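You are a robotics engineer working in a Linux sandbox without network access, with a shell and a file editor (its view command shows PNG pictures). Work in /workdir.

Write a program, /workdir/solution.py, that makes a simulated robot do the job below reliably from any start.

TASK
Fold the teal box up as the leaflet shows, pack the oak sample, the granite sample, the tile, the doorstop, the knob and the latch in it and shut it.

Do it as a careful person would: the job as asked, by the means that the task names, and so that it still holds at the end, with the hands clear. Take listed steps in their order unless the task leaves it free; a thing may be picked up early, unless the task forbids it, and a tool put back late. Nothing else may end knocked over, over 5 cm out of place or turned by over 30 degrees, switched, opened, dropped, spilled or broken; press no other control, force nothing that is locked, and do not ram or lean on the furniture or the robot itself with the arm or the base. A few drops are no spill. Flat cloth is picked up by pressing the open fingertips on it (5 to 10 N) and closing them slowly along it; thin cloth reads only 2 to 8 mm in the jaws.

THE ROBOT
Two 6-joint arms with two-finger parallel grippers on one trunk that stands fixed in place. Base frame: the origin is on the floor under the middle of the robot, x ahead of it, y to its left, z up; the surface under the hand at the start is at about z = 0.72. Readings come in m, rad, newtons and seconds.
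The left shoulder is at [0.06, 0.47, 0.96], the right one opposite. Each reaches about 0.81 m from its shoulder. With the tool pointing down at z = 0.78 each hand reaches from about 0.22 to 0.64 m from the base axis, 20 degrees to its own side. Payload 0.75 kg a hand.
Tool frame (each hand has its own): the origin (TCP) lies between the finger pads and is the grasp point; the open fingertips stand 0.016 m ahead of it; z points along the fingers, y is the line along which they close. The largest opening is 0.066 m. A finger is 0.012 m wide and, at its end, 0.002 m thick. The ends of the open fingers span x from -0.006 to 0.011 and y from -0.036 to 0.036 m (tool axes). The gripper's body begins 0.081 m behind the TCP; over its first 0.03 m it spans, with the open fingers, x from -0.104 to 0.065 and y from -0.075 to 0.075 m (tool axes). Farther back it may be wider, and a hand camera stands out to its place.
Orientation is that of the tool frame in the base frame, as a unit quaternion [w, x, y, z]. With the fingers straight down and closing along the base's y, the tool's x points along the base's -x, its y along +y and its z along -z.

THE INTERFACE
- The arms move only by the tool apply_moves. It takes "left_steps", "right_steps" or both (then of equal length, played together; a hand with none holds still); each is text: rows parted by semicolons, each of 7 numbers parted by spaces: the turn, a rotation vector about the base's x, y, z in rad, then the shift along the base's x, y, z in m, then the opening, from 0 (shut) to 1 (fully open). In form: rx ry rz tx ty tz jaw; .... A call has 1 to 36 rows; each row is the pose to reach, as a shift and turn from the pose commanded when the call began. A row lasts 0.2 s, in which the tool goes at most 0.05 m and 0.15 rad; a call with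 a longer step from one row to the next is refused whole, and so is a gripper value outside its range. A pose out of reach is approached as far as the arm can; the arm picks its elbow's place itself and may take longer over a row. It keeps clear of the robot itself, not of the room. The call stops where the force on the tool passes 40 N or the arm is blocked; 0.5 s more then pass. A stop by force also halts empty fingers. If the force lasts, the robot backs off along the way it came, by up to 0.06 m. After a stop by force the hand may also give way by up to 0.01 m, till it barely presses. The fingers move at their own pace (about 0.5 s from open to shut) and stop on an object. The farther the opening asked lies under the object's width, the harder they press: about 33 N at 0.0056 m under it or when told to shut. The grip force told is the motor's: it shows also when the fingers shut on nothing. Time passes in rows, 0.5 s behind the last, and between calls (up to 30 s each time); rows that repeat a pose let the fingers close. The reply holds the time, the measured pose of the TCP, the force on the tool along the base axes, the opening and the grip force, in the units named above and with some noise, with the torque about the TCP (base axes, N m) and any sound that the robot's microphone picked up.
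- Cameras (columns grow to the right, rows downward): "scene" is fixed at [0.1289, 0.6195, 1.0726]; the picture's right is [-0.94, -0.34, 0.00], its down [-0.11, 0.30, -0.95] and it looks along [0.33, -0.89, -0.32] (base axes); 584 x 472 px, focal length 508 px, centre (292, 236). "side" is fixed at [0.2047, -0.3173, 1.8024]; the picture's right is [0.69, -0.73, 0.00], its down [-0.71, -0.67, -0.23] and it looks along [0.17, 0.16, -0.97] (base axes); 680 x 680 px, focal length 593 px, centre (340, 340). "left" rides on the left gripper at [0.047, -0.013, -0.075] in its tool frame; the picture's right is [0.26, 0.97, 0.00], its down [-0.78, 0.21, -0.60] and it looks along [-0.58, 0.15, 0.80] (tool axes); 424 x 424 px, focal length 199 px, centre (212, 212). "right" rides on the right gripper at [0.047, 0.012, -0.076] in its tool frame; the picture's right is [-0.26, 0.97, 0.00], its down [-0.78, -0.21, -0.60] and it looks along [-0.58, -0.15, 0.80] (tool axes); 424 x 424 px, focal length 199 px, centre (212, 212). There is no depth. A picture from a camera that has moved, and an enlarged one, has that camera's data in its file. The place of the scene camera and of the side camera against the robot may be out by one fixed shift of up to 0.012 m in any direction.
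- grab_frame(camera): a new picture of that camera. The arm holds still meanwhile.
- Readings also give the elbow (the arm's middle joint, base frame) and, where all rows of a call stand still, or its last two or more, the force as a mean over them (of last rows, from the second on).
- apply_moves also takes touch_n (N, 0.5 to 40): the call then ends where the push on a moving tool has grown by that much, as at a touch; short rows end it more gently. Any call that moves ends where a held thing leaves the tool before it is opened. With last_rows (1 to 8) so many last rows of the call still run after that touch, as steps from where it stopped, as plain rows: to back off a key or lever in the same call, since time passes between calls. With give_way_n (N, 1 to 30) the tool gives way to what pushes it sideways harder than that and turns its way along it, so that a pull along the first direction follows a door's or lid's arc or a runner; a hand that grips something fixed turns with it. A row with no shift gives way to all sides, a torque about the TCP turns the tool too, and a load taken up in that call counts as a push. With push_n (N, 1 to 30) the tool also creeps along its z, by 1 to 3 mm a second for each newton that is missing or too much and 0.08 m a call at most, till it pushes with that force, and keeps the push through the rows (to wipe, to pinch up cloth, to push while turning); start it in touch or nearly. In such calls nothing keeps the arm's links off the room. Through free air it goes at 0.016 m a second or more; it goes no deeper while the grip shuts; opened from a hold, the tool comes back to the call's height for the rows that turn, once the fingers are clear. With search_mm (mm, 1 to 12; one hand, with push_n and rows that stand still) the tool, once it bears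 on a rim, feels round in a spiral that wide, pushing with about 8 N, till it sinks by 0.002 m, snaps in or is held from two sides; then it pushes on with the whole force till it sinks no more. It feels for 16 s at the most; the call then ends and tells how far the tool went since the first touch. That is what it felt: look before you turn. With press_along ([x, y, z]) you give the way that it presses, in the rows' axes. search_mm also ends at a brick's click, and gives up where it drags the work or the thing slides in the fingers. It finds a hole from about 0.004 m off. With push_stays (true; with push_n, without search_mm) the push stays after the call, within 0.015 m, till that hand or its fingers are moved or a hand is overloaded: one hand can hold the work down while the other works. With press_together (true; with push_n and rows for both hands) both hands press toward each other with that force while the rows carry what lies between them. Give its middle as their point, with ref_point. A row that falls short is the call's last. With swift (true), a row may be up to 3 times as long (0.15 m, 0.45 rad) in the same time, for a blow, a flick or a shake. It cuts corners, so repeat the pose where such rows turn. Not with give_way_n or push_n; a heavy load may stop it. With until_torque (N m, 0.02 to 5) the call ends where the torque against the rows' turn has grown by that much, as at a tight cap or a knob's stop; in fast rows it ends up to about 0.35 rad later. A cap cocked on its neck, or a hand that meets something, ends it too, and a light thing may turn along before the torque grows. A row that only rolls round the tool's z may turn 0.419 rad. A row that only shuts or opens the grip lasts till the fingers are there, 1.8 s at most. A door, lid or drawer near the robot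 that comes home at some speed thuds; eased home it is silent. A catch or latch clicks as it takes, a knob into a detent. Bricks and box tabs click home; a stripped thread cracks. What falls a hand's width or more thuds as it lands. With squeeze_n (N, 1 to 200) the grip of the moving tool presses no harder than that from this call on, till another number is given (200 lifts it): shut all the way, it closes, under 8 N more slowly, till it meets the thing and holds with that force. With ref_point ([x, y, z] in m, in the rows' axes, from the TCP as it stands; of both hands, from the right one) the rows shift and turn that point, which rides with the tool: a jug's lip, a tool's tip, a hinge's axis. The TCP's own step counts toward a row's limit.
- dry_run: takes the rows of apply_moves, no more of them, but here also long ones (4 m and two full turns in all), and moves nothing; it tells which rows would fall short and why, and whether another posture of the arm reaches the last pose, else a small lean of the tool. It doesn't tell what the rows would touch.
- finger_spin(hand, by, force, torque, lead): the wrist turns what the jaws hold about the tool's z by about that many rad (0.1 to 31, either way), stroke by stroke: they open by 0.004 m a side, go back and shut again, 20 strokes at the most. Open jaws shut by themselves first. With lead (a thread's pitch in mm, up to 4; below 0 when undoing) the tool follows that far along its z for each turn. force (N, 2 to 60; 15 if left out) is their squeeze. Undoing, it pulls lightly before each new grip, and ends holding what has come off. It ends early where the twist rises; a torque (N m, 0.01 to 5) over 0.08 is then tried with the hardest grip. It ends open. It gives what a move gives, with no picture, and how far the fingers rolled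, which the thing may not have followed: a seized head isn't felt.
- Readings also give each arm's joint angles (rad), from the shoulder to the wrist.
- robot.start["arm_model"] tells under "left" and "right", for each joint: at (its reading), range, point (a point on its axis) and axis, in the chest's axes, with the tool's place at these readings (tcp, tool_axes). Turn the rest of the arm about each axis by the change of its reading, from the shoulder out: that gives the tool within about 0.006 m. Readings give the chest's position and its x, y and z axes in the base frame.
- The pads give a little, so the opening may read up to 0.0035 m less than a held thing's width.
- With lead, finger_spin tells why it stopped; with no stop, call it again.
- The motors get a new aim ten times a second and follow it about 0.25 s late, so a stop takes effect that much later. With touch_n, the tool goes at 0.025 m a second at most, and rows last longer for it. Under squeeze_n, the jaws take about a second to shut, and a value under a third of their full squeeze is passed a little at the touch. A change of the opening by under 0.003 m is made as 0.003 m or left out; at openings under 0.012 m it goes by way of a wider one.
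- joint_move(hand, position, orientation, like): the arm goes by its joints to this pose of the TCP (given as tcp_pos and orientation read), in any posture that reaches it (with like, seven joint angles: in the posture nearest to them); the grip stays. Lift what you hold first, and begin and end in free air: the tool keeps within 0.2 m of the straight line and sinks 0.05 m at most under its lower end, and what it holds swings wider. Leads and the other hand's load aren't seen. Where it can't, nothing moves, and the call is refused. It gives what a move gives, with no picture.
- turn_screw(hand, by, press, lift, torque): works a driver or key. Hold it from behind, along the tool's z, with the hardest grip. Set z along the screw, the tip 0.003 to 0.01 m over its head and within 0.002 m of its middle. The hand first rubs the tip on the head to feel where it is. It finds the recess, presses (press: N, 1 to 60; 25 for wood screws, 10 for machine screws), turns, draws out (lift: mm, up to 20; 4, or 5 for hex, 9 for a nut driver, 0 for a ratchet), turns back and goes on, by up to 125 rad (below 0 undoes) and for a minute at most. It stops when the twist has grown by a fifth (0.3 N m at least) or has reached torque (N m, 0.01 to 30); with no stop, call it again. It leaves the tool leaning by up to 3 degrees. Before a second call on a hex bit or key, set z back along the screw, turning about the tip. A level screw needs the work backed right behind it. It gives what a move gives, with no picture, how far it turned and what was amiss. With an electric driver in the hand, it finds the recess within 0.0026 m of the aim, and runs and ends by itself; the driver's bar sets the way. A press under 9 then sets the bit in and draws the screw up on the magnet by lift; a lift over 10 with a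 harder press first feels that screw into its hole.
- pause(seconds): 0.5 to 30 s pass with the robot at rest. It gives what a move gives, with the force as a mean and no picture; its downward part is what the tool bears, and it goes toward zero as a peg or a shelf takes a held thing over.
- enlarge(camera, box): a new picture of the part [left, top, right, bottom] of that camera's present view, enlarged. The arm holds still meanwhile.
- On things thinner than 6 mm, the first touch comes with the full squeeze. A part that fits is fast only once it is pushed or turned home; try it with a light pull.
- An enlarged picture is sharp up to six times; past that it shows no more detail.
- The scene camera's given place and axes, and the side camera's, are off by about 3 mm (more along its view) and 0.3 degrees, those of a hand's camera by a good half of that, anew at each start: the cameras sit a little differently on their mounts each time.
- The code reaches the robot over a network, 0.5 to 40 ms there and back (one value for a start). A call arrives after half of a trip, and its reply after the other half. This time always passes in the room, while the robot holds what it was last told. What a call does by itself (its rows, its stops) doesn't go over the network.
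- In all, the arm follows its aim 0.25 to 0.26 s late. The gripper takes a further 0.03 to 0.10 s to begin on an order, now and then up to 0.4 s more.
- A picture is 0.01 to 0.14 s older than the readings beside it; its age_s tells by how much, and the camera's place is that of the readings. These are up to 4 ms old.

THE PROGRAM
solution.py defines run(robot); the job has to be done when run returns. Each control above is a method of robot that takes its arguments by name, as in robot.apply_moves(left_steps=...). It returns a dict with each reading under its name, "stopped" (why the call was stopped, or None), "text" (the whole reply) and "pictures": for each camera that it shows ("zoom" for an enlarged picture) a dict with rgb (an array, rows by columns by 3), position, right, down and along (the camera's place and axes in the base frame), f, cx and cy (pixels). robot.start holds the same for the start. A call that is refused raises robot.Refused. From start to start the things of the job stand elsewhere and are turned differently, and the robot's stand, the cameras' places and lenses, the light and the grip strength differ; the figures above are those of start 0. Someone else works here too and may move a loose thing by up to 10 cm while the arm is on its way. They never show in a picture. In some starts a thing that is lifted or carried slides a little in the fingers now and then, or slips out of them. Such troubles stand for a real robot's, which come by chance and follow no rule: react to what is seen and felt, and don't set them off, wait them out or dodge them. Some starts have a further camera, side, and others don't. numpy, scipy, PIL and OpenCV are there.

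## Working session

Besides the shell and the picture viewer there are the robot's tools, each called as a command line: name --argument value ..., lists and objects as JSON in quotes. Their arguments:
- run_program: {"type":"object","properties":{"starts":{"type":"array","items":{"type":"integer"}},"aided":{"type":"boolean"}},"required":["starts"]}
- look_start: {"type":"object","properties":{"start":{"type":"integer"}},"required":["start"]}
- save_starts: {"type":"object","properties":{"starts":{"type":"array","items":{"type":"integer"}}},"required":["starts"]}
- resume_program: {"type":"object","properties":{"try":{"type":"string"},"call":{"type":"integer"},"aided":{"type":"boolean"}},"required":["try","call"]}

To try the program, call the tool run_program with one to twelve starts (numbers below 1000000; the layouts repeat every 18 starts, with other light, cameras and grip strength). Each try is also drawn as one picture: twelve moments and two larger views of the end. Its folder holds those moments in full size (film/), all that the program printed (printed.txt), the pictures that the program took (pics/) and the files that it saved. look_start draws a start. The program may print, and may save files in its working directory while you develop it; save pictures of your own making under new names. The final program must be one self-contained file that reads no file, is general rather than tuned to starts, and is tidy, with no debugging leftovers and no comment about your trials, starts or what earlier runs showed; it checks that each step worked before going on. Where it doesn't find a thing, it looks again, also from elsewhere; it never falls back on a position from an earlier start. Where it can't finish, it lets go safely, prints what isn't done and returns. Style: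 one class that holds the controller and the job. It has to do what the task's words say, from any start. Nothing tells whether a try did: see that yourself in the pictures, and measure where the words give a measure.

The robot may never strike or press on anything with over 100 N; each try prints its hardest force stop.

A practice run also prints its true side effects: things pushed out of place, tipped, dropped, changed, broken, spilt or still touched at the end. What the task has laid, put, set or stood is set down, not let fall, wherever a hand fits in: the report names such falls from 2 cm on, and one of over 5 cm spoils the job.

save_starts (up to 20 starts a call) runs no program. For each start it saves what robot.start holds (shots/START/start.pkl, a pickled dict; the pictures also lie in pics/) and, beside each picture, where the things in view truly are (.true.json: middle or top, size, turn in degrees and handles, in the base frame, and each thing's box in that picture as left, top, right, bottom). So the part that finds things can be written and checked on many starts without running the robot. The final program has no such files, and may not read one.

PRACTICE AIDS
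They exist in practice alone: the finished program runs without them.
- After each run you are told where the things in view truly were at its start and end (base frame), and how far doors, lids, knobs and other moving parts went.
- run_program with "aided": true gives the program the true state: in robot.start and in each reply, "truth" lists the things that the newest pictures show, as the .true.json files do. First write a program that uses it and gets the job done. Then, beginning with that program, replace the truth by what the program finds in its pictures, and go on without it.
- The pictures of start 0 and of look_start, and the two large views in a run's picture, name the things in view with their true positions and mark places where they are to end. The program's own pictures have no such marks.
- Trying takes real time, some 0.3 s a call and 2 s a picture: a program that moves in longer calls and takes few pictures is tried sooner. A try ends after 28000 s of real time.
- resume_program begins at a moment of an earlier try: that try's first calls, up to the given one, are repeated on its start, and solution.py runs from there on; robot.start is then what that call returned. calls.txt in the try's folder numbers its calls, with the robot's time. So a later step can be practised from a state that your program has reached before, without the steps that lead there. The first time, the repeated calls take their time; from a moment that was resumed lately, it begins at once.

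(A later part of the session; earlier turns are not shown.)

```bash
cd /workdir/dev; grep -n "^def make_view" -A22 v.py; grep -n "^def set_camera" -A10 v.py; grep -n "^def fit" -A48 v.py w.py | cut -d- -f3- ; grep -n "^def spreads" -A6 v.py w.py| cut -d- -f3-; grep -n "UNKNOWN_ARM =\|CALIBRATION_SPOTS =" -A2 ?.py; grep -n "^def agreement" -A14 v.py w.py| cut -d- -f3-; grep -n "^def mount_shift" -A24 v.py w.py| cut -d- -f3-
```

```text
46:def make_view(picture, hand, q):
47-    """A hand camera's picture, with where it shows teal card (1), wood (-1) or something else (0)."""
48-    image = cv2.GaussianBlur(picture['rgb'].astype(np.float32), (0, 0), 0.6)
49-    red, green, blue = cv2.split(image)
50-    teal = (green - red) / (green + red + 20)
51-    wood = ((red - blue) / (red + blue + 20) > 0.13) & (red > 55)
52-    camera = np.eye(4)
53-    camera[:3] = np.c_[picture['right'], picture['down'], picture['along'], np.multiply(picture['position'], 1000)]
54-    return SimpleNamespace(hand=hand, q=q, image=image, teal=teal, tint=green - red,
55-                           shows=((teal > 0.11) & (green > 35)).astype(np.float32) - wood,
56-                           mount=inverse(forward(hand, q)) @ camera, camera=camera,
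57-                           f=picture['f'], centre=vec(picture['cx'], picture['cy']) - 0.5)
58-
59-
60-def set_camera(view, errors):
61-    """Place a view's camera by its arm's errors: six joint offsets, then the mount's shift and turn."""
62-    view.camera = forward(view.hand, view.q + errors[:6]) @ view.mount @ shift(*errors[6:9]) @ spin(errors[9:])
63-
64-
65-def project(view, points):
66-    local = apply(inverse(view.camera), points)
67-    return view.centre + view.f * local[..., :2] / np.maximum(local[..., 2:], 1)
68-
60:def set_camera(view, errors):
61-    """Place a view's camera by its arm's errors: six joint offsets, then the mount's shift and turn."""
62-    view.camera = forward(view.hand, view.q + errors[:6]) @ view.mount @ shift(*errors[6:9]) @ spin(errors[9:])
63-
64-
65-def project(view, points):
66-    local = apply(inverse(view.camera), points)
67-    return view.centre + view.f * local[..., :2] / np.maximum(local[..., 2:], 1)
68-
69-
70-def sight(view, pixels):
v.py:160:def fit(views, start, prior, spread, reaches):
    """Fit the state to the teal edges in the views; also gives how many edge points agree with it."""
    state = start.copy()
    for reach in reaches:
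        frames = state_frames(state)
        hinges = frames @ np.array([panel.hinge for panel in PANELS.values()])
        moves = np.r_[np.eye(6)[3:5], np.radians(screws(np.r_[[(0, 0, 1)], -hinges[:, :3, 1]],
                                                        np.r_[frames[:1, :3, 3], hinges[:, :3, 3]]))]
        rows, offsets = [np.zeros((0, len(state)))], [np.zeros(0)]
        for view in views:
            errors = ERRORS[view.hand]
            set_camera(view, state[errors])
            edges = teal_edges(view, frames, inside=reach < 9)
            if len(edges.points) == 0:
                continue
            offset, told = edge_offsets(view, edges, reach)
            rates, axes = slopes(view, edges.points, edges.normals), view.camera[:3, :3].T
            row = np.zeros((len(offset), len(state)))
            row[:, :BENDS.stop] = rates @ moves.T
            row[:, BENDS] *= CARRIES[edges.panel]
            row[:, errors] = -rates @ np.r_[joint_screws(view.hand, view.q + state[errors][:6]),
                                            np.c_[np.zeros((3, 3)), axes], screws(axes, view.camera[:3, 3])].T
            rows.append(row[told])
            offsets.append(offset[told])
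        rows, offsets = np.concatenate(rows) * spread, np.concatenate(offsets)
        drift, step = (state - prior) / spread, np.zeros(len(state))
        for _ in range(5):
            weights = 1 / (1 + ((offsets - rows @ step) / (0.3 * reach)) ** 2) / (1 + 0.3 * reach) ** 2
            step = np.linalg.solve(rows.T * weights @ rows + np.eye(len(state)), rows.T @ (weights * offsets) - drift)
        state += step * spread
    for view in views:
        set_camera(view, state[ERRORS[view.hand]])
    return state, offsets - rows @ step
w.py:21:def spreads(place, bends, arms):
    """Expected errors of a state; `arms` gives those of the joints and of the cameras' mounts."""
    return np.maximum(np.r_[place, np.broadcast_to(bends, len(NAMES)), arms, arms], 1e-6)


UNKNOWN_ARM = np.r_[[0.02] * 6, 2.0, 2.0, 3.5, [0.003] * 3]
KNOWN_ARM = np.r_[[0.0015] * 3, [0.003] * 3, [0.0] * 6]
w.py:26:UNKNOWN_ARM = np.r_[[0.02] * 6, 2.0, 2.0, 3.5, [0.003] * 3]
w.py-27-KNOWN_ARM = np.r_[[0.0015] * 3, [0.003] * 3, [0.0] * 6]
w.py-28-# Fingertips' x, sideways distance and height, and how the hand leans ahead and inward.
w.py:29:CALIBRATION_SPOTS = ((340, 220, 330, 0, 0), (440, 100, 220, -0.5, 0.5), (300, 30, 200, 0.6, 0), (450, 330, 200, 0, -0.6),
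w.py-30-                     (290, 380, 200, 0.6, 0.3), (400, 150, 130, 0, 0.7), (330, 0, 150, -0.3, -0.6), (470, 200, 260, -0.8, 0))
w.py-31-FINGER_CORNERS = np.array([(6.5, -33.0, 0.0), (6.5, 33.0, 0.0)])
w.py:62:def agreement(views, frames, slack=3):
    """Of the outline's points that can be judged, the share with teal inside and wood outside; and their number."""
    sides = [np.zeros((0, 2))]
    for view in views:
        edges = teal_edges(view, frames, inside=False)
        if len(edges.points):
            reaches = np.maximum(2 * edges.scale, slack)[:, None] * (-1, 1)
            sides.append(pick(view.shows, edges.pixels[:, None] + reaches[..., None] * edges.normals[:, None]))
    sides = np.concatenate(sides)
    judged = sides[np.all(np.abs(sides) > 0.6, axis=1)]
    return ((judged[:, 0] > judged[:, 1] + 1).sum() + 1) / (len(judged) + 1), len(judged)


def merit(views, frames):
    """How well panels at these frames explain the views, by the teal that they cover and by their edges."""
w.py:45:def mount_shift(view, grey):
    """How far a hand camera sits from where it is said to, told by the corners of the open fingertips."""
    corners = apply(inverse(view.mount), FINGER_CORNERS)
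    rows, offsets = [], []
    window = grid_of(np.arange(-18, 18, 0.25), np.arange(-18, 18, 0.25))
    for corner, inward in zip(corners, (1, -1)):
        pixels = view.centre + view.f * corner[:2] / corner[2] + window
        levels = pick(grey, pixels[None])[0]
        dark = levels < np.percentile(levels, [3, 70]).mean()
        found = pixels[dark][(pixels[dark] @ vec(inward * 0.7 - 0.25 * np.sign(view.mount[1, 3]), -1)).argmax()]
        across = np.c_[np.eye(2), -(found - view.centre) / view.f]
        rows.append(across)
        offsets.append(across @ corner)
    found, misfit = np.linalg.lstsq(np.concatenate(rows), np.concatenate(offsets))[:2]
    return found, np.sqrt(misfit[0])


def agreement(views, frames, slack=3):
    """Of the outline's points that can be judged, the share with teal inside and wood outside; and their number."""
    sides = [np.zeros((0, 2))]
    for view in views:
        edges = teal_edges(view, frames, inside=False)
        if len(edges.points):
            reaches = np.maximum(2 * edges.scale, slack)[:, None] * (-1, 1)
            sides.append(pick(view.shows, edges.pixels[:, None] + reaches[..., None] * edges.normals[:, None]))
```

```bash
cd /workdir/dev && ls && wc -l g.py v.py w.py i.py c.py l.py j.py p.py s.py r.py final_e.py && cat l.py
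```

```text
c.py
cal.py
cal2.py
cal3.py
dry
dry2
dv.py
ends.py
fake.py
final_a.py
final_b.py
final_c.py
final_d.py
final_e.py
fl
g.py
i.py
j.py
keep_d
keep_e
l.py
last
lay.py
layouts.pkl
mk
mont.py
o.py
old
p.py
r.py
s.py
show.py
st.py
sub.py
sv.py
t1.py
t10.py
t11.py
t12.py
t13.py
t14.py
t15.py
t16.py
t17.py
t18.py
t19.py
t2.py
t20.py
t21.py
t22.py
t23.py
t3.py
t30.py
t4.py
t40.py
t41.py
t42.py
t43.py
t44.py
t45.py
t46.py
t47.py
t48.py
t49.py
t5.py
t50.py
t51.py
t52.py
t6.py
t7.py
t8.py
t9.py
v.py
w.py
ws.py
x_drop.py
x_probe.py
x_rim.py
x_slip.py
x_swing.py
x_truth.py
   302 g.py
   192 v.py
   154 w.py
   232 i.py
   399 c.py
   225 l.py
   284 j.py
   248 p.py
   186 s.py
     4 r.py
  2226 final_e.py
  4452 total

    # ------------------------------------------------------------ looking
    def state(self):
        return np.r_[self.place, [self.bends[name] for name in NAMES], self.arms['left'].errors, self.arms['right'].errors]

    def adopt(self, state):
        self.place, self.bends = state[PLACE], dict(zip(NAMES, np.clip(state[BENDS], -10, 102)))
        if self.bends['front'] > 75:  # the front wall stays upright only when it is rolled in
            self.bends.update(LOCKED, **{'front ear+': 90.0, 'front ear-': 90.0})

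    def view(self, hand, part=None):
        """A picture by a hand's camera, or an enlarged one of a part of its view."""
        reply = self.robot.grab_frame(camera=hand) if part is None else self.robot.enlarge(camera=hand, box=part)
        view = make_view(self.read(reply)['pictures'][hand if part is None else 'zoom'], hand, self.arms[hand].q)
        set_camera(view, self.arms[hand].errors)
        return view

    def close_up(self, hand):
        """An enlarged picture of the part of a hand's view that holds the box."""
        arm = self.arms[hand]
        lens = SimpleNamespace(hand=hand, q=arm.q, **arm.lens)
        set_camera(lens, arm.errors)
        pixels = project(lens, apply(self.box, rim_points(self.bends)))
        size = min(arm.fingers.shape)
        half = np.clip(np.ptp(pixels, axis=0).max() / 2 + 25, 40, size / 2)
        middle = np.clip((pixels.min(0) + pixels.max(0)) / 2, half, size - half)
        return self.view(hand, [int(value) for value in (*middle - half, *middle + half)])

    def point_at(self, hand, tips, target, across, rolls=ROLLS):
        """Hold an open hand at `tips`, pointing at a target; its jaws lie along the heading `across`."""
        along = (target - tips) / np.linalg.norm(target - tips)
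        side = np.cross(turn('z', across)[:3, 0], along)
        side /= np.linalg.norm(side)
        frame = shift(*tips)
        frame[:3, :3] = np.c_[side, np.cross(along, side), along]
        if self.room(hand, frame[None], rolls) < 3:
            return False
        distance, angle = gap(self.hand(hand), frame @ self.arms[hand].roll)
        if distance > 30 or angle > 6 or self.arms[hand].width < OPEN - 2:
            self.approach(hand, [frame], OPEN, BASE, rolls)
        return True

    def watch(self, aside=0.0):
        """Hold the left hand well away on its own side, looking at the box."""
        target = apply(self.box, vec(0, -220 if self.locked else -80, 20))
        for x, rolls in ((340 + aside, ROLLS[1:]), (380, ROLLS[1:]), (420, ROLLS)):
            if self.point_at('left', vec(x, max(self.place[1] + 430, 180), TABLE + 310), target, 0, rolls):
                return
        self.park('left')

    def overlook(self, hand, target, aside=0.0):
        """Hold a hand high over a point of the table, or as near there as it gets."""
        out = target[:2] + (aside - 30, 0) - SHOULDER[hand][:2]
        across = self.place[2] + (105 if hand == 'right' else 75)  # the cameras sit 15 degrees askew
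        for reach in (460, 420, 380, 340):
            tips = SHOULDER[hand][:2] + out * min(1, reach / np.linalg.norm(out))
            if self.point_at(hand, vec(max(tips[0], 270), tips[1], TABLE + 330), vec(*target[:2], TABLE), across):
                return

    def survey(self, expected=None):
        """Look at the box with both hands, from elsewhere too if need be; the bends named may have changed so."""
        loose = expected or {}
        for aside, enough in ((0, 0.85), (90, 0.83), (-60, 0.76)):
            for hand in HANDS:
                self.rise(hand, max(self.height(), self.height(**loose)) + 45)
            self.watch(aside)
            self.overlook('right', apply(self.box, vec(0, -50, 0)), aside)
            found = make_out([self.view('right'), self.view('left') if aside else self.close_up('left')], self.state(), loose)
            if found.agreement > enough:
                return self.adopt(found.state)
        raise Stuck('the box is not to be made out')

    def place_from(self, hand):
        """The box's place as one hand sees it from afar."""
        return match([self.close_up(hand)], self.state(), ('lid',), (24, 24, 6)).state[PLACE]

    def check_box(self, hand, held=0.0):
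        """The state as one hand sees it from just over the work, past a thing of radius `held` that it holds."""
        view, guess, tips = self.view(hand), self.state(), self.hand(hand)[:3, 3]
        size = 1.3 * held * view.f / np.linalg.norm(tips - view.camera[:3, 3])
        cv2.circle(view.shows, project(view, tips).astype(int), int(size), 0, -1)
        spread = spreads((1.5, 1.5, 0.4), [name != 'floor' for name in NAMES], np.zeros(12))
        state = fit([view], guess, guess, spread, (8, 5, 3, 2, 2))[0]
        (fine, _), (rough, count) = (agreement([view], state_frames(state), slack) for slack in (3, 15))
        if max(fine, rough) < (0.65 if count > 15 else 0.25):
            self.doubt(hand, 'box')
        return state

    def doubt(self, hand, name):
        """Call for a new look at everything; where that has led the hand back to the same view, the view is a poor one."""
        tips = self.hand(hand)[:3, 3]
        if all(np.linalg.norm(tips - spot) > 12 for spot in self.doubts):
            self.doubts.append(tips)
            raise Slip('the %s is not where it was' % name)

    def glance(self, hand):
        self.adopt(self.check_box(hand))

    def spot(self, hand, name):
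        """Find a thing again in one hand's view; its turn is given nearest to the one known."""
        def seek():
            view = prepare(self.view(hand), self.arms[hand].fingers)
            return find_things([view], [name], self.table, known[:2] - 62, known[:2] + 62)

        known, near = self.things[name], self.aim(hand)
        found, farther = seek(), shift(z=25) @ near @ shift(-25, 0, -35)
        if not found and self.room(hand, farther[None], ROLLS[:1]) > 0:  # a finger may hide a part of it
            self.move(hand, farther, frame=BASE)
            found = seek()
            self.move(hand, near, frame=BASE)
        if not found:
            self.doubt(hand, name)
        place, kind = found.get(name, known), KINDS[name]
        while abs(place[2] - known[2]) > 90:
            place[:2] += 2 * kind.hold * turn('z', place[2])[:2, 0]
            place[2] -= np.copysign(180, place[2] - known[2])
        if kind.round:
            place[2] = known[2]
        self.things[name] = place
        return place

    def views_round(self, place):
        """Slanting views of a place on the table, from as many sides as the hands get to."""
        target, views = vec(*place[:2], TABLE + 20), {}
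        for hand, headings in (('left', (180, 120, 60, 0)), ('right', (0, -60, -120, 180))):
            self.park(HANDS[hand == 'left'])
            for heading, out in itertools.product(headings, (120, 50)):
                tips = target + apply(turn('z', heading), vec(out, 0, 165))
                if heading not in views and self.point_at(hand, tips, target, heading + 90):
                    views[heading] = prepare(self.view(hand), self.arms[hand].fingers)
        return list(views.values())

    def calibrate(self, hand):
        """Learn an arm's errors from pictures of the flat blank, taken in many postures."""
        arm, views = self.arms[hand], []
        side = 1 if hand == 'left' else -1
        outline = apply(self.box, rim_points(self.bends))
        for i, (x, y, height, lean_x, lean_y) in enumerate(CALIBRATION_SPOTS):
            tips = vec(x, side * y, TABLE + height)
            ahead = tips + height * vec(lean_x, -side * lean_y, -1)
            target = outline[np.linalg.norm(outline - ahead, axis=1).argmin()].copy()
            target[2] = min(target[2], tips[2] - 0.7 * np.linalg.norm((target - tips)[:2]))
            if self.point_at(hand, tips, target, 90 * (i % 2), ROLLS[i // 2 % 2:][:1]) \
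                    or self.point_at(hand, tips, target, 90 * (i % 2)):
                views.append(self.view(hand))
        grey = usual_grey(views)
        arm.lens, arm.fingers = dict(mount=views[0].mount, f=views[0].f, centre=views[0].centre), finger_mask(grey)
        return [prepare(view, arm.fingers) for view in views], mount_shift(views[0], grey)

    def get_ready(self):
        """Find the blank, learn the arms' errors on it, and find the leaflet, the table and the things."""
        self.park('left')
        self.find_blank()
        prior = np.r_[self.place, np.zeros(len(self.state()) - 3)]
        spread, views = spreads((50, 50, 20), 0, UNKNOWN_ARM), []
        for hand in ('right', 'left'):
            more, (mount, misfit) = self.calibrate(hand)
            self.park(hand)
            if misfit < 0.7 and np.abs(mount).max() < 12:
                prior[ERRORS[hand]][6:9], spread[ERRORS[hand]][6:9] = mount, 0.6
            views += more
            state, offsets = fit(views, self.state(), prior, spread, (40, 30, 20, 12, 8, 5, 3, 2, 2))
            self.place = state[PLACE]
            for name, arm in self.arms.items():
                arm.errors = state[ERRORS[name]]
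                arm.offset = arm.errors[:6]
            if agreement(more, state_frames(state))[0] < 0.85:
                raise Stuck('the %s hand does not make out the blank' % hand)
        self.leaflet = on_table(find_leaflet([view for view in views if view.hand == 'right'])[0])
        self.look_for_things(views)

    def find_blank(self):
        for y in (-250, -50, -450):
            self.point_at('right', vec(340, min(y, -150), TABLE + 340), vec(400, y, TABLE), 90)
            view = self.view('right')
            self.place = search_place([view], self.bends, vec(400, y + 50, 0), (200, 300, 80), (25, 25, 8))
            state = fit([view], self.state(), self.state(), spreads((100, 100, 30), 0, UNKNOWN_ARM), (25, 15, 8, 5, 3))[0]
            share, count = agreement([view], state_frames(state))
            if share > 0.85 and count > 80:
                self.place, self.arms['right'].errors = state[PLACE], state[ERRORS['right']]
                return
        raise Stuck('the blank is not to be seen')

    def look_for_things(self, earlier=()):
        """Look the tray and the table over, and again from elsewhere, till every thing has been found."""
        x, y, _ = self.place
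        views, tray = [], [(('right', x - 40, y), ('right', x + 60, y))] * int(self.locked)
        for spots in (*tray, *SEARCH_SPOTS):
            for hand, *target in spots:
                self.park(HANDS[hand == 'left'])
                self.overlook(hand, vec(*target))
                views.append(prepare(self.view(hand), self.arms[hand].fingers))
            if earlier:
                self.table = table_map([*earlier, *views])
            found = find_things([*earlier, *views], LOOKS, self.table, vec(150, min(y - 130, -450)), vec(800, 520))
            if len(found) == len(KINDS):
                break
        for name, place in found.items():
            self.note_place(name, place)
        missing = [name for name in KINDS if name not in self.thing_places()]
        for name, place in self.things.items():
            crowded = np.linalg.norm(self.obstacles(name)[:, :2] - place[:2], axis=1).min() < KINDS[name].radius
            if name not in found or name in self.unset and (crowded or self.in_tray(place)):
                if not self.look_round(name, name in found):
                    missing.append(name)
        if missing:
            raise Stuck('not to be seen: ' + ', '.join(missing))

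    def look_round(self, name, seems_flat):
        """Find out from all sides how a thing lies near its last known place; tells whether it is there."""
        others = {other: self.resting(other) for other in self.thing_places() if other != name}
        known, centre = self.things[name], vec(0, 0, KINDS[name].height / 2)
        middle = apply(self.lying(known), centre)
        for _ in range(2):
            around = middle
            score, frame = find_fallen(self.views_round(around), name, state_frames(self.state()), others, around)
            middle = apply(frame, centre)
            if np.linalg.norm(middle - around) < 75:
                break
        x, y, z = middle - apply(self.lying(known), centre)
        if score < 0.17 or seems_flat and np.hypot(x, y) < 14 and z < 5:
            return seems_flat
        self.things[name] = vec(*middle[:2], np.degrees(np.arctan2(frame[1, 0], frame[0, 0])))
        self.tilts[name] = inverse(self.lying(self.things[name])) @ frame
        return True
```

View /tmp/b.png

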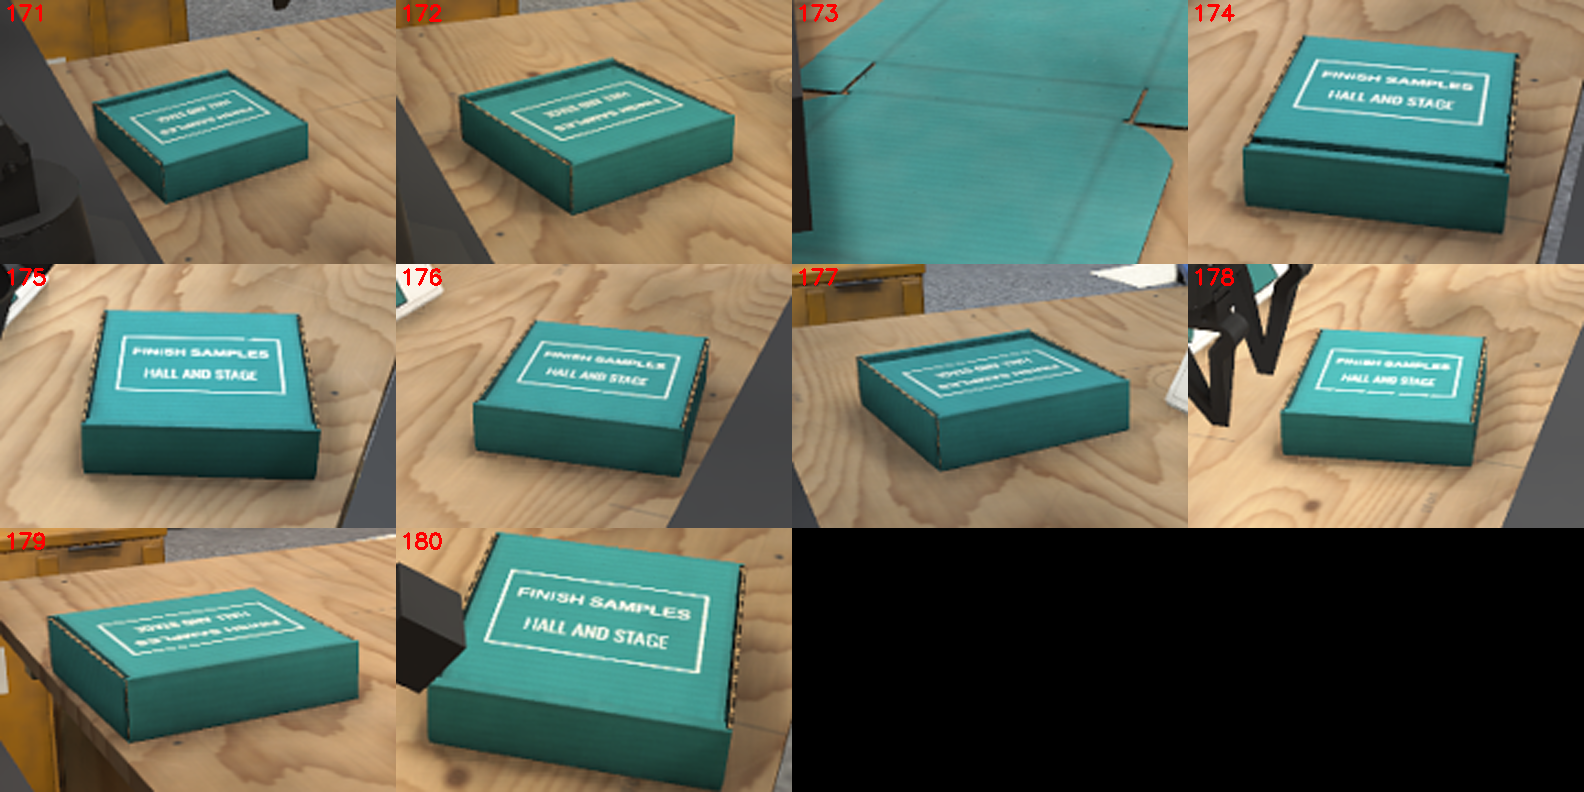

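```bash
cd /workdir/dev && cat v.py w.py
```

```text
# ---------------------------------------------------------------- seeing the box
NAMES = list(PANELS)
MAP_CORNER, MAP_SCALE = vec(-150, -390), 2


def make_maps():
    """A picture of each panel in the flat blank."""
    maps = np.zeros((len(PANELS), 600 * MAP_SCALE, 300 * MAP_SCALE), np.uint8)
    for picture, panel in zip(maps, PANELS.values()):
        cv2.fillPoly(picture, [np.round((panel.outline - MAP_CORNER) * MAP_SCALE).astype(np.int32)], 1)
    return maps > 0


MAPS = make_maps()


def on_panel(index, points):
    cells = np.clip((points - MAP_CORNER) * MAP_SCALE + 0.5, 0, vec(*MAPS.shape[:0:-1]) - 1).astype(int)
    return MAPS[index, cells[..., 1], cells[..., 0]]


def make_edges(step=5.0):
    """Points round every panel: their panel, the way out of it, and whether the card is cut there or creased."""
    rows = []
    for index, (name, panel) in enumerate(PANELS.items()):
        joined = [i for i, other in enumerate(NAMES) if other == panel.parent or PANELS[other].parent == name]
        for a, b in zip(panel.outline, np.roll(panel.outline, -1, 0)):
            length = np.linalg.norm(b - a)
            out, count = vec(b[1] - a[1], a[0] - b[0]) / length, round(length / step)
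            for share in (np.arange(count) + 0.5) / max(count, 1):
                point = a + share * (b - a)
                rows.append((index, (*point, CARD / 2), (*out, 0), not on_panel(joined, point + 1.2 * out).any()))
    return SimpleNamespace(**dict(zip(('panel', 'point', 'out', 'cut'), map(np.array, zip(*rows)))))


def carries(name, other):
    return other is not None and (name == other or carries(name, PANELS[other].parent))


EDGES = make_edges()
CARRIES = np.array([[carries(name, other) for name in NAMES] for other in NAMES])


def make_view(picture, hand, q):
    """A hand camera's picture, with where it shows teal card (1), wood (-1) or something else (0)."""
    image = cv2.GaussianBlur(picture['rgb'].astype(np.float32), (0, 0), 0.6)
    red, green, blue = cv2.split(image)
    teal = (green - red) / (green + red + 20)
    wood = ((red - blue) / (red + blue + 20) > 0.13) & (red > 55)
    camera = np.eye(4)
    camera[:3] = np.c_[picture['right'], picture['down'], picture['along'], np.multiply(picture['position'], 1000)]
    return SimpleNamespace(hand=hand, q=q, image=image, teal=teal, tint=green - red,
                           shows=((teal > 0.11) & (green > 35)).astype(np.float32) - wood,
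                           mount=inverse(forward(hand, q)) @ camera, camera=camera,
                           f=picture['f'], centre=vec(picture['cx'], picture['cy']) - 0.5)


def set_camera(view, errors):
    """Place a view's camera by its arm's errors: six joint offsets, then the mount's shift and turn."""
    view.camera = forward(view.hand, view.q + errors[:6]) @ view.mount @ shift(*errors[6:9]) @ spin(errors[9:])


def project(view, points):
    local = apply(inverse(view.camera), points)
    return view.centre + view.f * local[..., :2] / np.maximum(local[..., 2:], 1)


def sight(view, pixels):
    """Directions in which pixels look."""
    return np.insert((pixels - view.centre) / view.f, 2, 1, axis=-1) @ view.camera[:3, :3].T


def on_level(view, pixels, height=0.0):
    """Where pixels look at a level this high over the table."""
    rays = sight(view, pixels)
    return view.camera[:3, 3] + rays * (TABLE + height - view.camera[2, 3]) / np.minimum(rays[..., 2:], -1e-3)


def pick(image, pixels):
    """Values of an image at rows of pixels; zero outside it."""
    pixels = np.clip(pixels, -9, 9999).astype(np.float32)
    return cv2.remap(image, pixels[..., 0], pixels[..., 1], cv2.INTER_LINEAR)


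def panel_frames(place, bends):
    return on_table(place) @ np.array(list(folded(bends).values()))


def pierce(frames, eye, rays):
    """For each panel, how many ray lengths from the eye it is met."""
    start, rays = apply(inverse(frames), eye)[:, None], rays @ frames[:, :3, :3]
    reach = (CARD / 2 - start[..., 2]) / (rays[..., 2] + 1e-9)
    met = on_panel(np.arange(len(frames))[:, None], start[..., :2] + reach[..., None] * rays[..., :2])
    return np.where(met & (reach > 0), reach, np.inf)


def teal_edges(view, frames, inside=True):
    """Where teal should end in a view: at the box's outline and, with `inside`, at the cut edges before it."""
    eye, turns = view.camera[:3, 3], frames[EDGES.panel, :3, :3]
    points = np.einsum('nij,nj->ni', turns, EDGES.point) + frames[EDGES.panel, :3, 3]
    out, up = np.einsum('nij,nj->ni', turns, EDGES.out), turns[..., 2]
    toward = (eye - points) / np.linalg.norm(eye - points, axis=1, keepdims=True)
    facing_us = (up * toward).sum(1)
    points = points + CARD / 2 * np.sign(facing_us)[:, None] * up
    pixels = project(view, points)
    along = project(view, points + np.cross(up, out)) - pixels
    scale = np.linalg.norm(along, axis=1) + 1e-9
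    normals = along[:, ::-1] * (1, -1) / scale[:, None]
    normals *= np.sign(((project(view, points + out) - pixels) * normals).sum(1))[:, None]
    hiding = pierce(frames, eye, points - eye)
    hiding[EDGES.panel, np.arange(len(points))] = np.inf
    seen = (hiding.min(0) > 0.98) & (np.abs(facing_us) > 0.08) \
        & np.all((pixels > 3) & (pixels < vec(*view.teal.shape[::-1]) - 4), axis=1)
    outline = np.isinf(pierce(frames, eye, sight(view, pixels + (2 + 2 * scale[:, None]) * normals)).min(0))
    lined = EDGES.cut & (CARD * scale * (out * toward).sum(1) > 0.6)
    keep = seen & (outline | inside & lined)
    return SimpleNamespace(panel=EDGES.panel[keep], points=points[keep], pixels=pixels[keep], normals=normals[keep],
                           outline=outline[keep], scale=scale[keep])


def edge_offsets(view, edges, reach):
    """How many pixels outward from each expected edge the teal does end, and where that could be told."""
    steps = np.arange(-reach - 2.5, reach + 2.6, 0.5)
    lines = edges.pixels[:, None] + steps[:, None] * edges.normals[:, None]
    tint, teal, shows = (pick(image, lines) for image in (view.tint, view.teal, view.shows))
    fall = (teal[:, 2:-8] - teal[:, 7:-3]) * (shows[:, 2:-8] > 0.5)
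    fall *= np.where(edges.outline[:, None], shows[:, 10:] < -0.5, np.abs(shows[:, 10:]) + (reach < 9) > 0.5)
    best = (np.minimum(fall, 0.3) * (1 + 0.2 * fall) * np.exp(-0.5 * (steps[5:-5] / reach) ** 2)).argmax(1)
    rows = np.arange(len(best))
    weights = np.maximum(-np.diff(tint[rows[:, None], best[:, None] + np.arange(11)]), 0) ** 2 + 1e-9
    return steps[best] + (weights * np.arange(0.25, 5, 0.5)).sum(1) / weights.sum(1), fall[rows, best] > 0.08


def screws(axes, points):
    return np.c_[axes, np.cross(points, axes)]


def joint_screws(hand, q):
    return screws(joint_rates(hand, q)[:, 3:], chain(hand, q)[:6, :3, 3])


def slopes(view, points, normals):
    """How fast the pictures of points move along these normals under a screw motion."""
    x, y, z = apply(inverse(view.camera), points).T
    rates = np.c_[normals, -(normals[:, 0] * x + normals[:, 1] * y) / z] * (view.f / z)[:, None] @ view.camera[:3, :3].T
    return np.c_[np.cross(points, rates), rates]


# What is fitted: the box's place, its bends, and the errors of both arms.
PLACE, BENDS = slice(0, 3), slice(3, 3 + len(NAMES))
ERRORS = {hand: slice(BENDS.stop + 12 * i, BENDS.stop + 12 * i + 12) for i, hand in enumerate(HANDS)}


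def state_frames(state):
    return panel_frames(state[PLACE], dict(zip(NAMES, state[BENDS])))


def fit(views, start, prior, spread, reaches):
    """Fit the state to the teal edges in the views; also gives how many edge points agree with it."""
    state = start.copy()
    for reach in reaches:
        frames = state_frames(state)
        hinges = frames @ np.array([panel.hinge for panel in PANELS.values()])
        moves = np.r_[np.eye(6)[3:5], np.radians(screws(np.r_[[(0, 0, 1)], -hinges[:, :3, 1]],
                                                        np.r_[frames[:1, :3, 3], hinges[:, :3, 3]]))]
        rows, offsets = [np.zeros((0, len(state)))], [np.zeros(0)]
        for view in views:
            errors = ERRORS[view.hand]
            set_camera(view, state[errors])
            edges = teal_edges(view, frames, inside=reach < 9)
            if len(edges.points) == 0:
                continue
            offset, told = edge_offsets(view, edges, reach)
            rates, axes = slopes(view, edges.points, edges.normals), view.camera[:3, :3].T
            row = np.zeros((len(offset), len(state)))
            row[:, :BENDS.stop] = rates @ moves.T
            row[:, BENDS] *= CARRIES[edges.panel]
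            row[:, errors] = -rates @ np.r_[joint_screws(view.hand, view.q + state[errors][:6]),
                                            np.c_[np.zeros((3, 3)), axes], screws(axes, view.camera[:3, 3])].T
            rows.append(row[told])
            offsets.append(offset[told])
        rows, offsets = np.concatenate(rows) * spread, np.concatenate(offsets)
        drift, step = (state - prior) / spread, np.zeros(len(state))
        for _ in range(5):
            weights = 1 / (1 + ((offsets - rows @ step) / (0.3 * reach)) ** 2) / (1 + 0.3 * reach) ** 2
            step = np.linalg.solve(rows.T * weights @ rows + np.eye(len(state)), rows.T @ (weights * offsets) - drift)
        state += step * spread
    for view in views:
        set_camera(view, state[ERRORS[view.hand]])
    return state, offsets - rows @ step


TABLE_GRID = grid_of(range(-450, 451, 15), range(-750, 451, 15), [0])


def search_place(views, bends, around, ranges, steps):
    """The place, on a grid round a guess, at which the box covers the most teal and the least wood."""
    places = around + grid_of(*(np.arange(-r, r + 1, s) for r, s in zip(ranges, steps)))
    scores = -np.linalg.norm((places - around) / ranges, axis=1)
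    for view in views:
        eye = apply(inverse(on_table(around)), view.camera[:3, 3])
        reach = pierce(np.array(list(folded(bends).values())), eye, TABLE_GRID - eye).min(0)
        met = np.isfinite(reach)
        points = eye + reach[met, None] * (TABLE_GRID[met] - eye)
        merit = cv2.GaussianBlur(view.shows, (0, 0), 2)
        for part in np.array_split(np.arange(len(places)), len(places) // 500 + 1):
            scores[part] += pick(merit, project(view, apply(on_table(places[part]), points))).sum(1)
    return places[scores.argmax()]


def spreads(place, bends, arms):
    """Expected errors of a state; `arms` gives those of the joints and of the cameras' mounts."""
    return np.maximum(np.r_[place, np.broadcast_to(bends, len(NAMES)), arms, arms], 1e-6)


UNKNOWN_ARM = np.r_[[0.02] * 6, 2.0, 2.0, 3.5, [0.003] * 3]
KNOWN_ARM = np.r_[[0.0015] * 3, [0.003] * 3, [0.0] * 6]
# Fingertips' x, sideways distance and height, and how the hand leans ahead and inward.
CALIBRATION_SPOTS = ((340, 220, 330, 0, 0), (440, 100, 220, -0.5, 0.5), (300, 30, 200, 0.6, 0), (450, 330, 200, 0, -0.6),
                     (290, 380, 200, 0.6, 0.3), (400, 150, 130, 0, 0.7), (330, 0, 150, -0.3, -0.6), (470, 200, 260, -0.8, 0))
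FINGER_CORNERS = np.array([(6.5, -33.0, 0.0), (6.5, 33.0, 0.0)])


def usual_grey(views):
    """What stays dark in all of a hand's pictures is its own fingers."""
    return np.percentile([view.image.sum(2) for view in views], 70, axis=0).astype(np.float32)


def finger_mask(grey):
    dark = cv2.morphologyEx((grey < 0.5 * np.median(grey[:100])).astype(np.uint8), cv2.MORPH_OPEN, np.ones((3, 3)))
    dark[:130] = 0
    return cv2.dilate(dark, np.ones((3, 3))) > 0


def mount_shift(view, grey):
    """How far a hand camera sits from where it is said to, told by the corners of the open fingertips."""
    corners = apply(inverse(view.mount), FINGER_CORNERS)
    rows, offsets = [], []
    window = grid_of(np.arange(-18, 18, 0.25), np.arange(-18, 18, 0.25))
    for corner, inward in zip(corners, (1, -1)):
        pixels = view.centre + view.f * corner[:2] / corner[2] + window
        levels = pick(grey, pixels[None])[0]
        dark = levels < np.percentile(levels, [3, 70]).mean()
        found = pixels[dark][(pixels[dark] @ vec(inward * 0.7 - 0.25 * np.sign(view.mount[1, 3]), -1)).argmax()]
        across = np.c_[np.eye(2), -(found - view.centre) / view.f]
        rows.append(across)
        offsets.append(across @ corner)
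    found, misfit = np.linalg.lstsq(np.concatenate(rows), np.concatenate(offsets))[:2]
    return found, np.sqrt(misfit[0])


def agreement(views, frames, slack=3):
    """Of the outline's points that can be judged, the share with teal inside and wood outside; and their number."""
    sides = [np.zeros((0, 2))]
    for view in views:
        edges = teal_edges(view, frames, inside=False)
        if len(edges.points):
            reaches = np.maximum(2 * edges.scale, slack)[:, None] * (-1, 1)
            sides.append(pick(view.shows, edges.pixels[:, None] + reaches[..., None] * edges.normals[:, None]))
    sides = np.concatenate(sides)
    judged = sides[np.all(np.abs(sides) > 0.6, axis=1)]
    return ((judged[:, 0] > judged[:, 1] + 1).sum() + 1) / (len(judged) + 1), len(judged)


def merit(views, frames):
    """How well panels at these frames explain the views, by the teal that they cover and by their edges."""
    total = 0.0
    for view in views:
        total += PROBE_STEP ** 2 * view.probed @ np.isfinite(pierce(frames, view.camera[:3, 3], view.probes).min(0))
        edges = teal_edges(view, frames)
        if len(edges.points):
            lines = edges.pixels[:, None] + np.arange(-2, 5)[:, None] * edges.normals[:, None]
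            teal, shows = pick(view.teal, lines), pick(view.shows, lines)
            fall = np.clip((teal[:, :2].max(1) - teal[:, 2:5].min(1)) / 0.14, 0, 1) * (teal[:, 0] > 0.1)
            total += 30 * (edges.scale * (np.abs(shows[:, 6]) > 0.6)) @ (fall - 0.4)
    return total


PROBE_STEP = 4


def probe(view, place):
    """Choose the pixels by which `merit` judges a view."""
    pixels = grid_of(*(range(2, size, PROBE_STEP) for size in view.teal.shape[::-1]))
    shows = pick(view.shows, pixels[None])[0]
    x, y, _ = apply(inverse(on_table(place)), on_level(view, pixels)).T
    keep = (np.abs(shows) > 0.5) & (np.abs(x) < 300) & (y > -620) & (y < 330)
    view.probes, view.probed = sight(view, pixels[keep]), shows[keep]


def scan(views, state, name, toll):
    """Set one bend to the angle that explains the views best, if that gains more merit than the toll."""
    index = BENDS.start + NAMES.index(name)
    angles = np.r_[state[index], np.arange(0, 105, 4.0)]
    trials = np.tile(state, (len(angles), 1))
    trials[:, index] = angles
    scores = [merit(views, state_frames(trial)) for trial in trials] - 0.5 * np.abs(angles - state[index])
    scores[0] += toll
    return trials[scores.argmax()]


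def match(views, guess, loose, ranges, suspects=()):
    """Find the box near a guessed state, whose loose bends may be quite wrong; suspects change on strong evidence."""
    for view in views:
        set_camera(view, guess[ERRORS[view.hand]])
    state, bends = guess.copy(), np.array([20.0 if name in loose else 1.5 for name in NAMES])
    spread = spreads((30, 30, 10), bends * (np.arange(len(NAMES)) > 0), KNOWN_ARM)
    spread[ERRORS[views[0].hand]] /= 3
    state[PLACE] = search_place(views, dict(zip(NAMES, guess[BENDS])), guess[PLACE], ranges, np.divide(ranges, 6))
    prior = state.copy()
    state = fit(views, state, prior, spread, (14, 10, 6, 4))[0]
    for view in views:
        probe(view, state[PLACE])
    fitted = state
    for name in NAMES:
        if name in loose or name in suspects:
            state = scan(views, state, name, 0 if name in loose else 300)
    spread[state != fitted] = 20
    prior[BENDS] = np.where(spread > 5, state, prior)[BENDS]
    state = fit(views, state, prior, spread, (5, 3, 2, 2))[0]
    return SimpleNamespace(state=state, merit=merit(views, state_frames(state)),
                           agreement=agreement(views, state_frames(state))[0])


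def make_out(views, earlier, expected):
    """The box's state after a step that should have given these bends, but may have failed or pushed it away."""
    guess = earlier.copy()
    guess[BENDS] = [expected.get(name, bend) for name, bend in zip(NAMES, earlier[BENDS])]
    found, unbent = (match(views, start, expected, (42, 42, 12)) for start in (guess, earlier))
    if unbent.merit > found.merit + 130:
        found = unbent
    for start in (guess, earlier):
        if found.agreement < 0.85:
            found = max(found, match(views, start, expected, (150, 150, 42)), key=lambda result: result.merit)
    if found.agreement < 0.92:
        other = match(views, np.r_[found.state[:BENDS.stop], guess[BENDS.stop:]], expected, (24, 24, 6), NAMES[1:])
        if other.agreement > found.agreement + 0.05:
            found = other
    front, rim = (BENDS.start + NAMES.index(name) for name in ('front', 'rim'))
    if 'rim' in expected and found.state[rim] < -4:  # a rim bent inward on a lower wall looks much the same
        mirrored = np.r_[found.state[:BENDS.stop], guess[BENDS.stop:]]
        mirrored[[front, rim]] += vec(1, -2) * mirrored[rim]
        found = max(found, match(views, mirrored, expected, (12, 12, 3)), key=lambda result: result.merit)
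    return found
```

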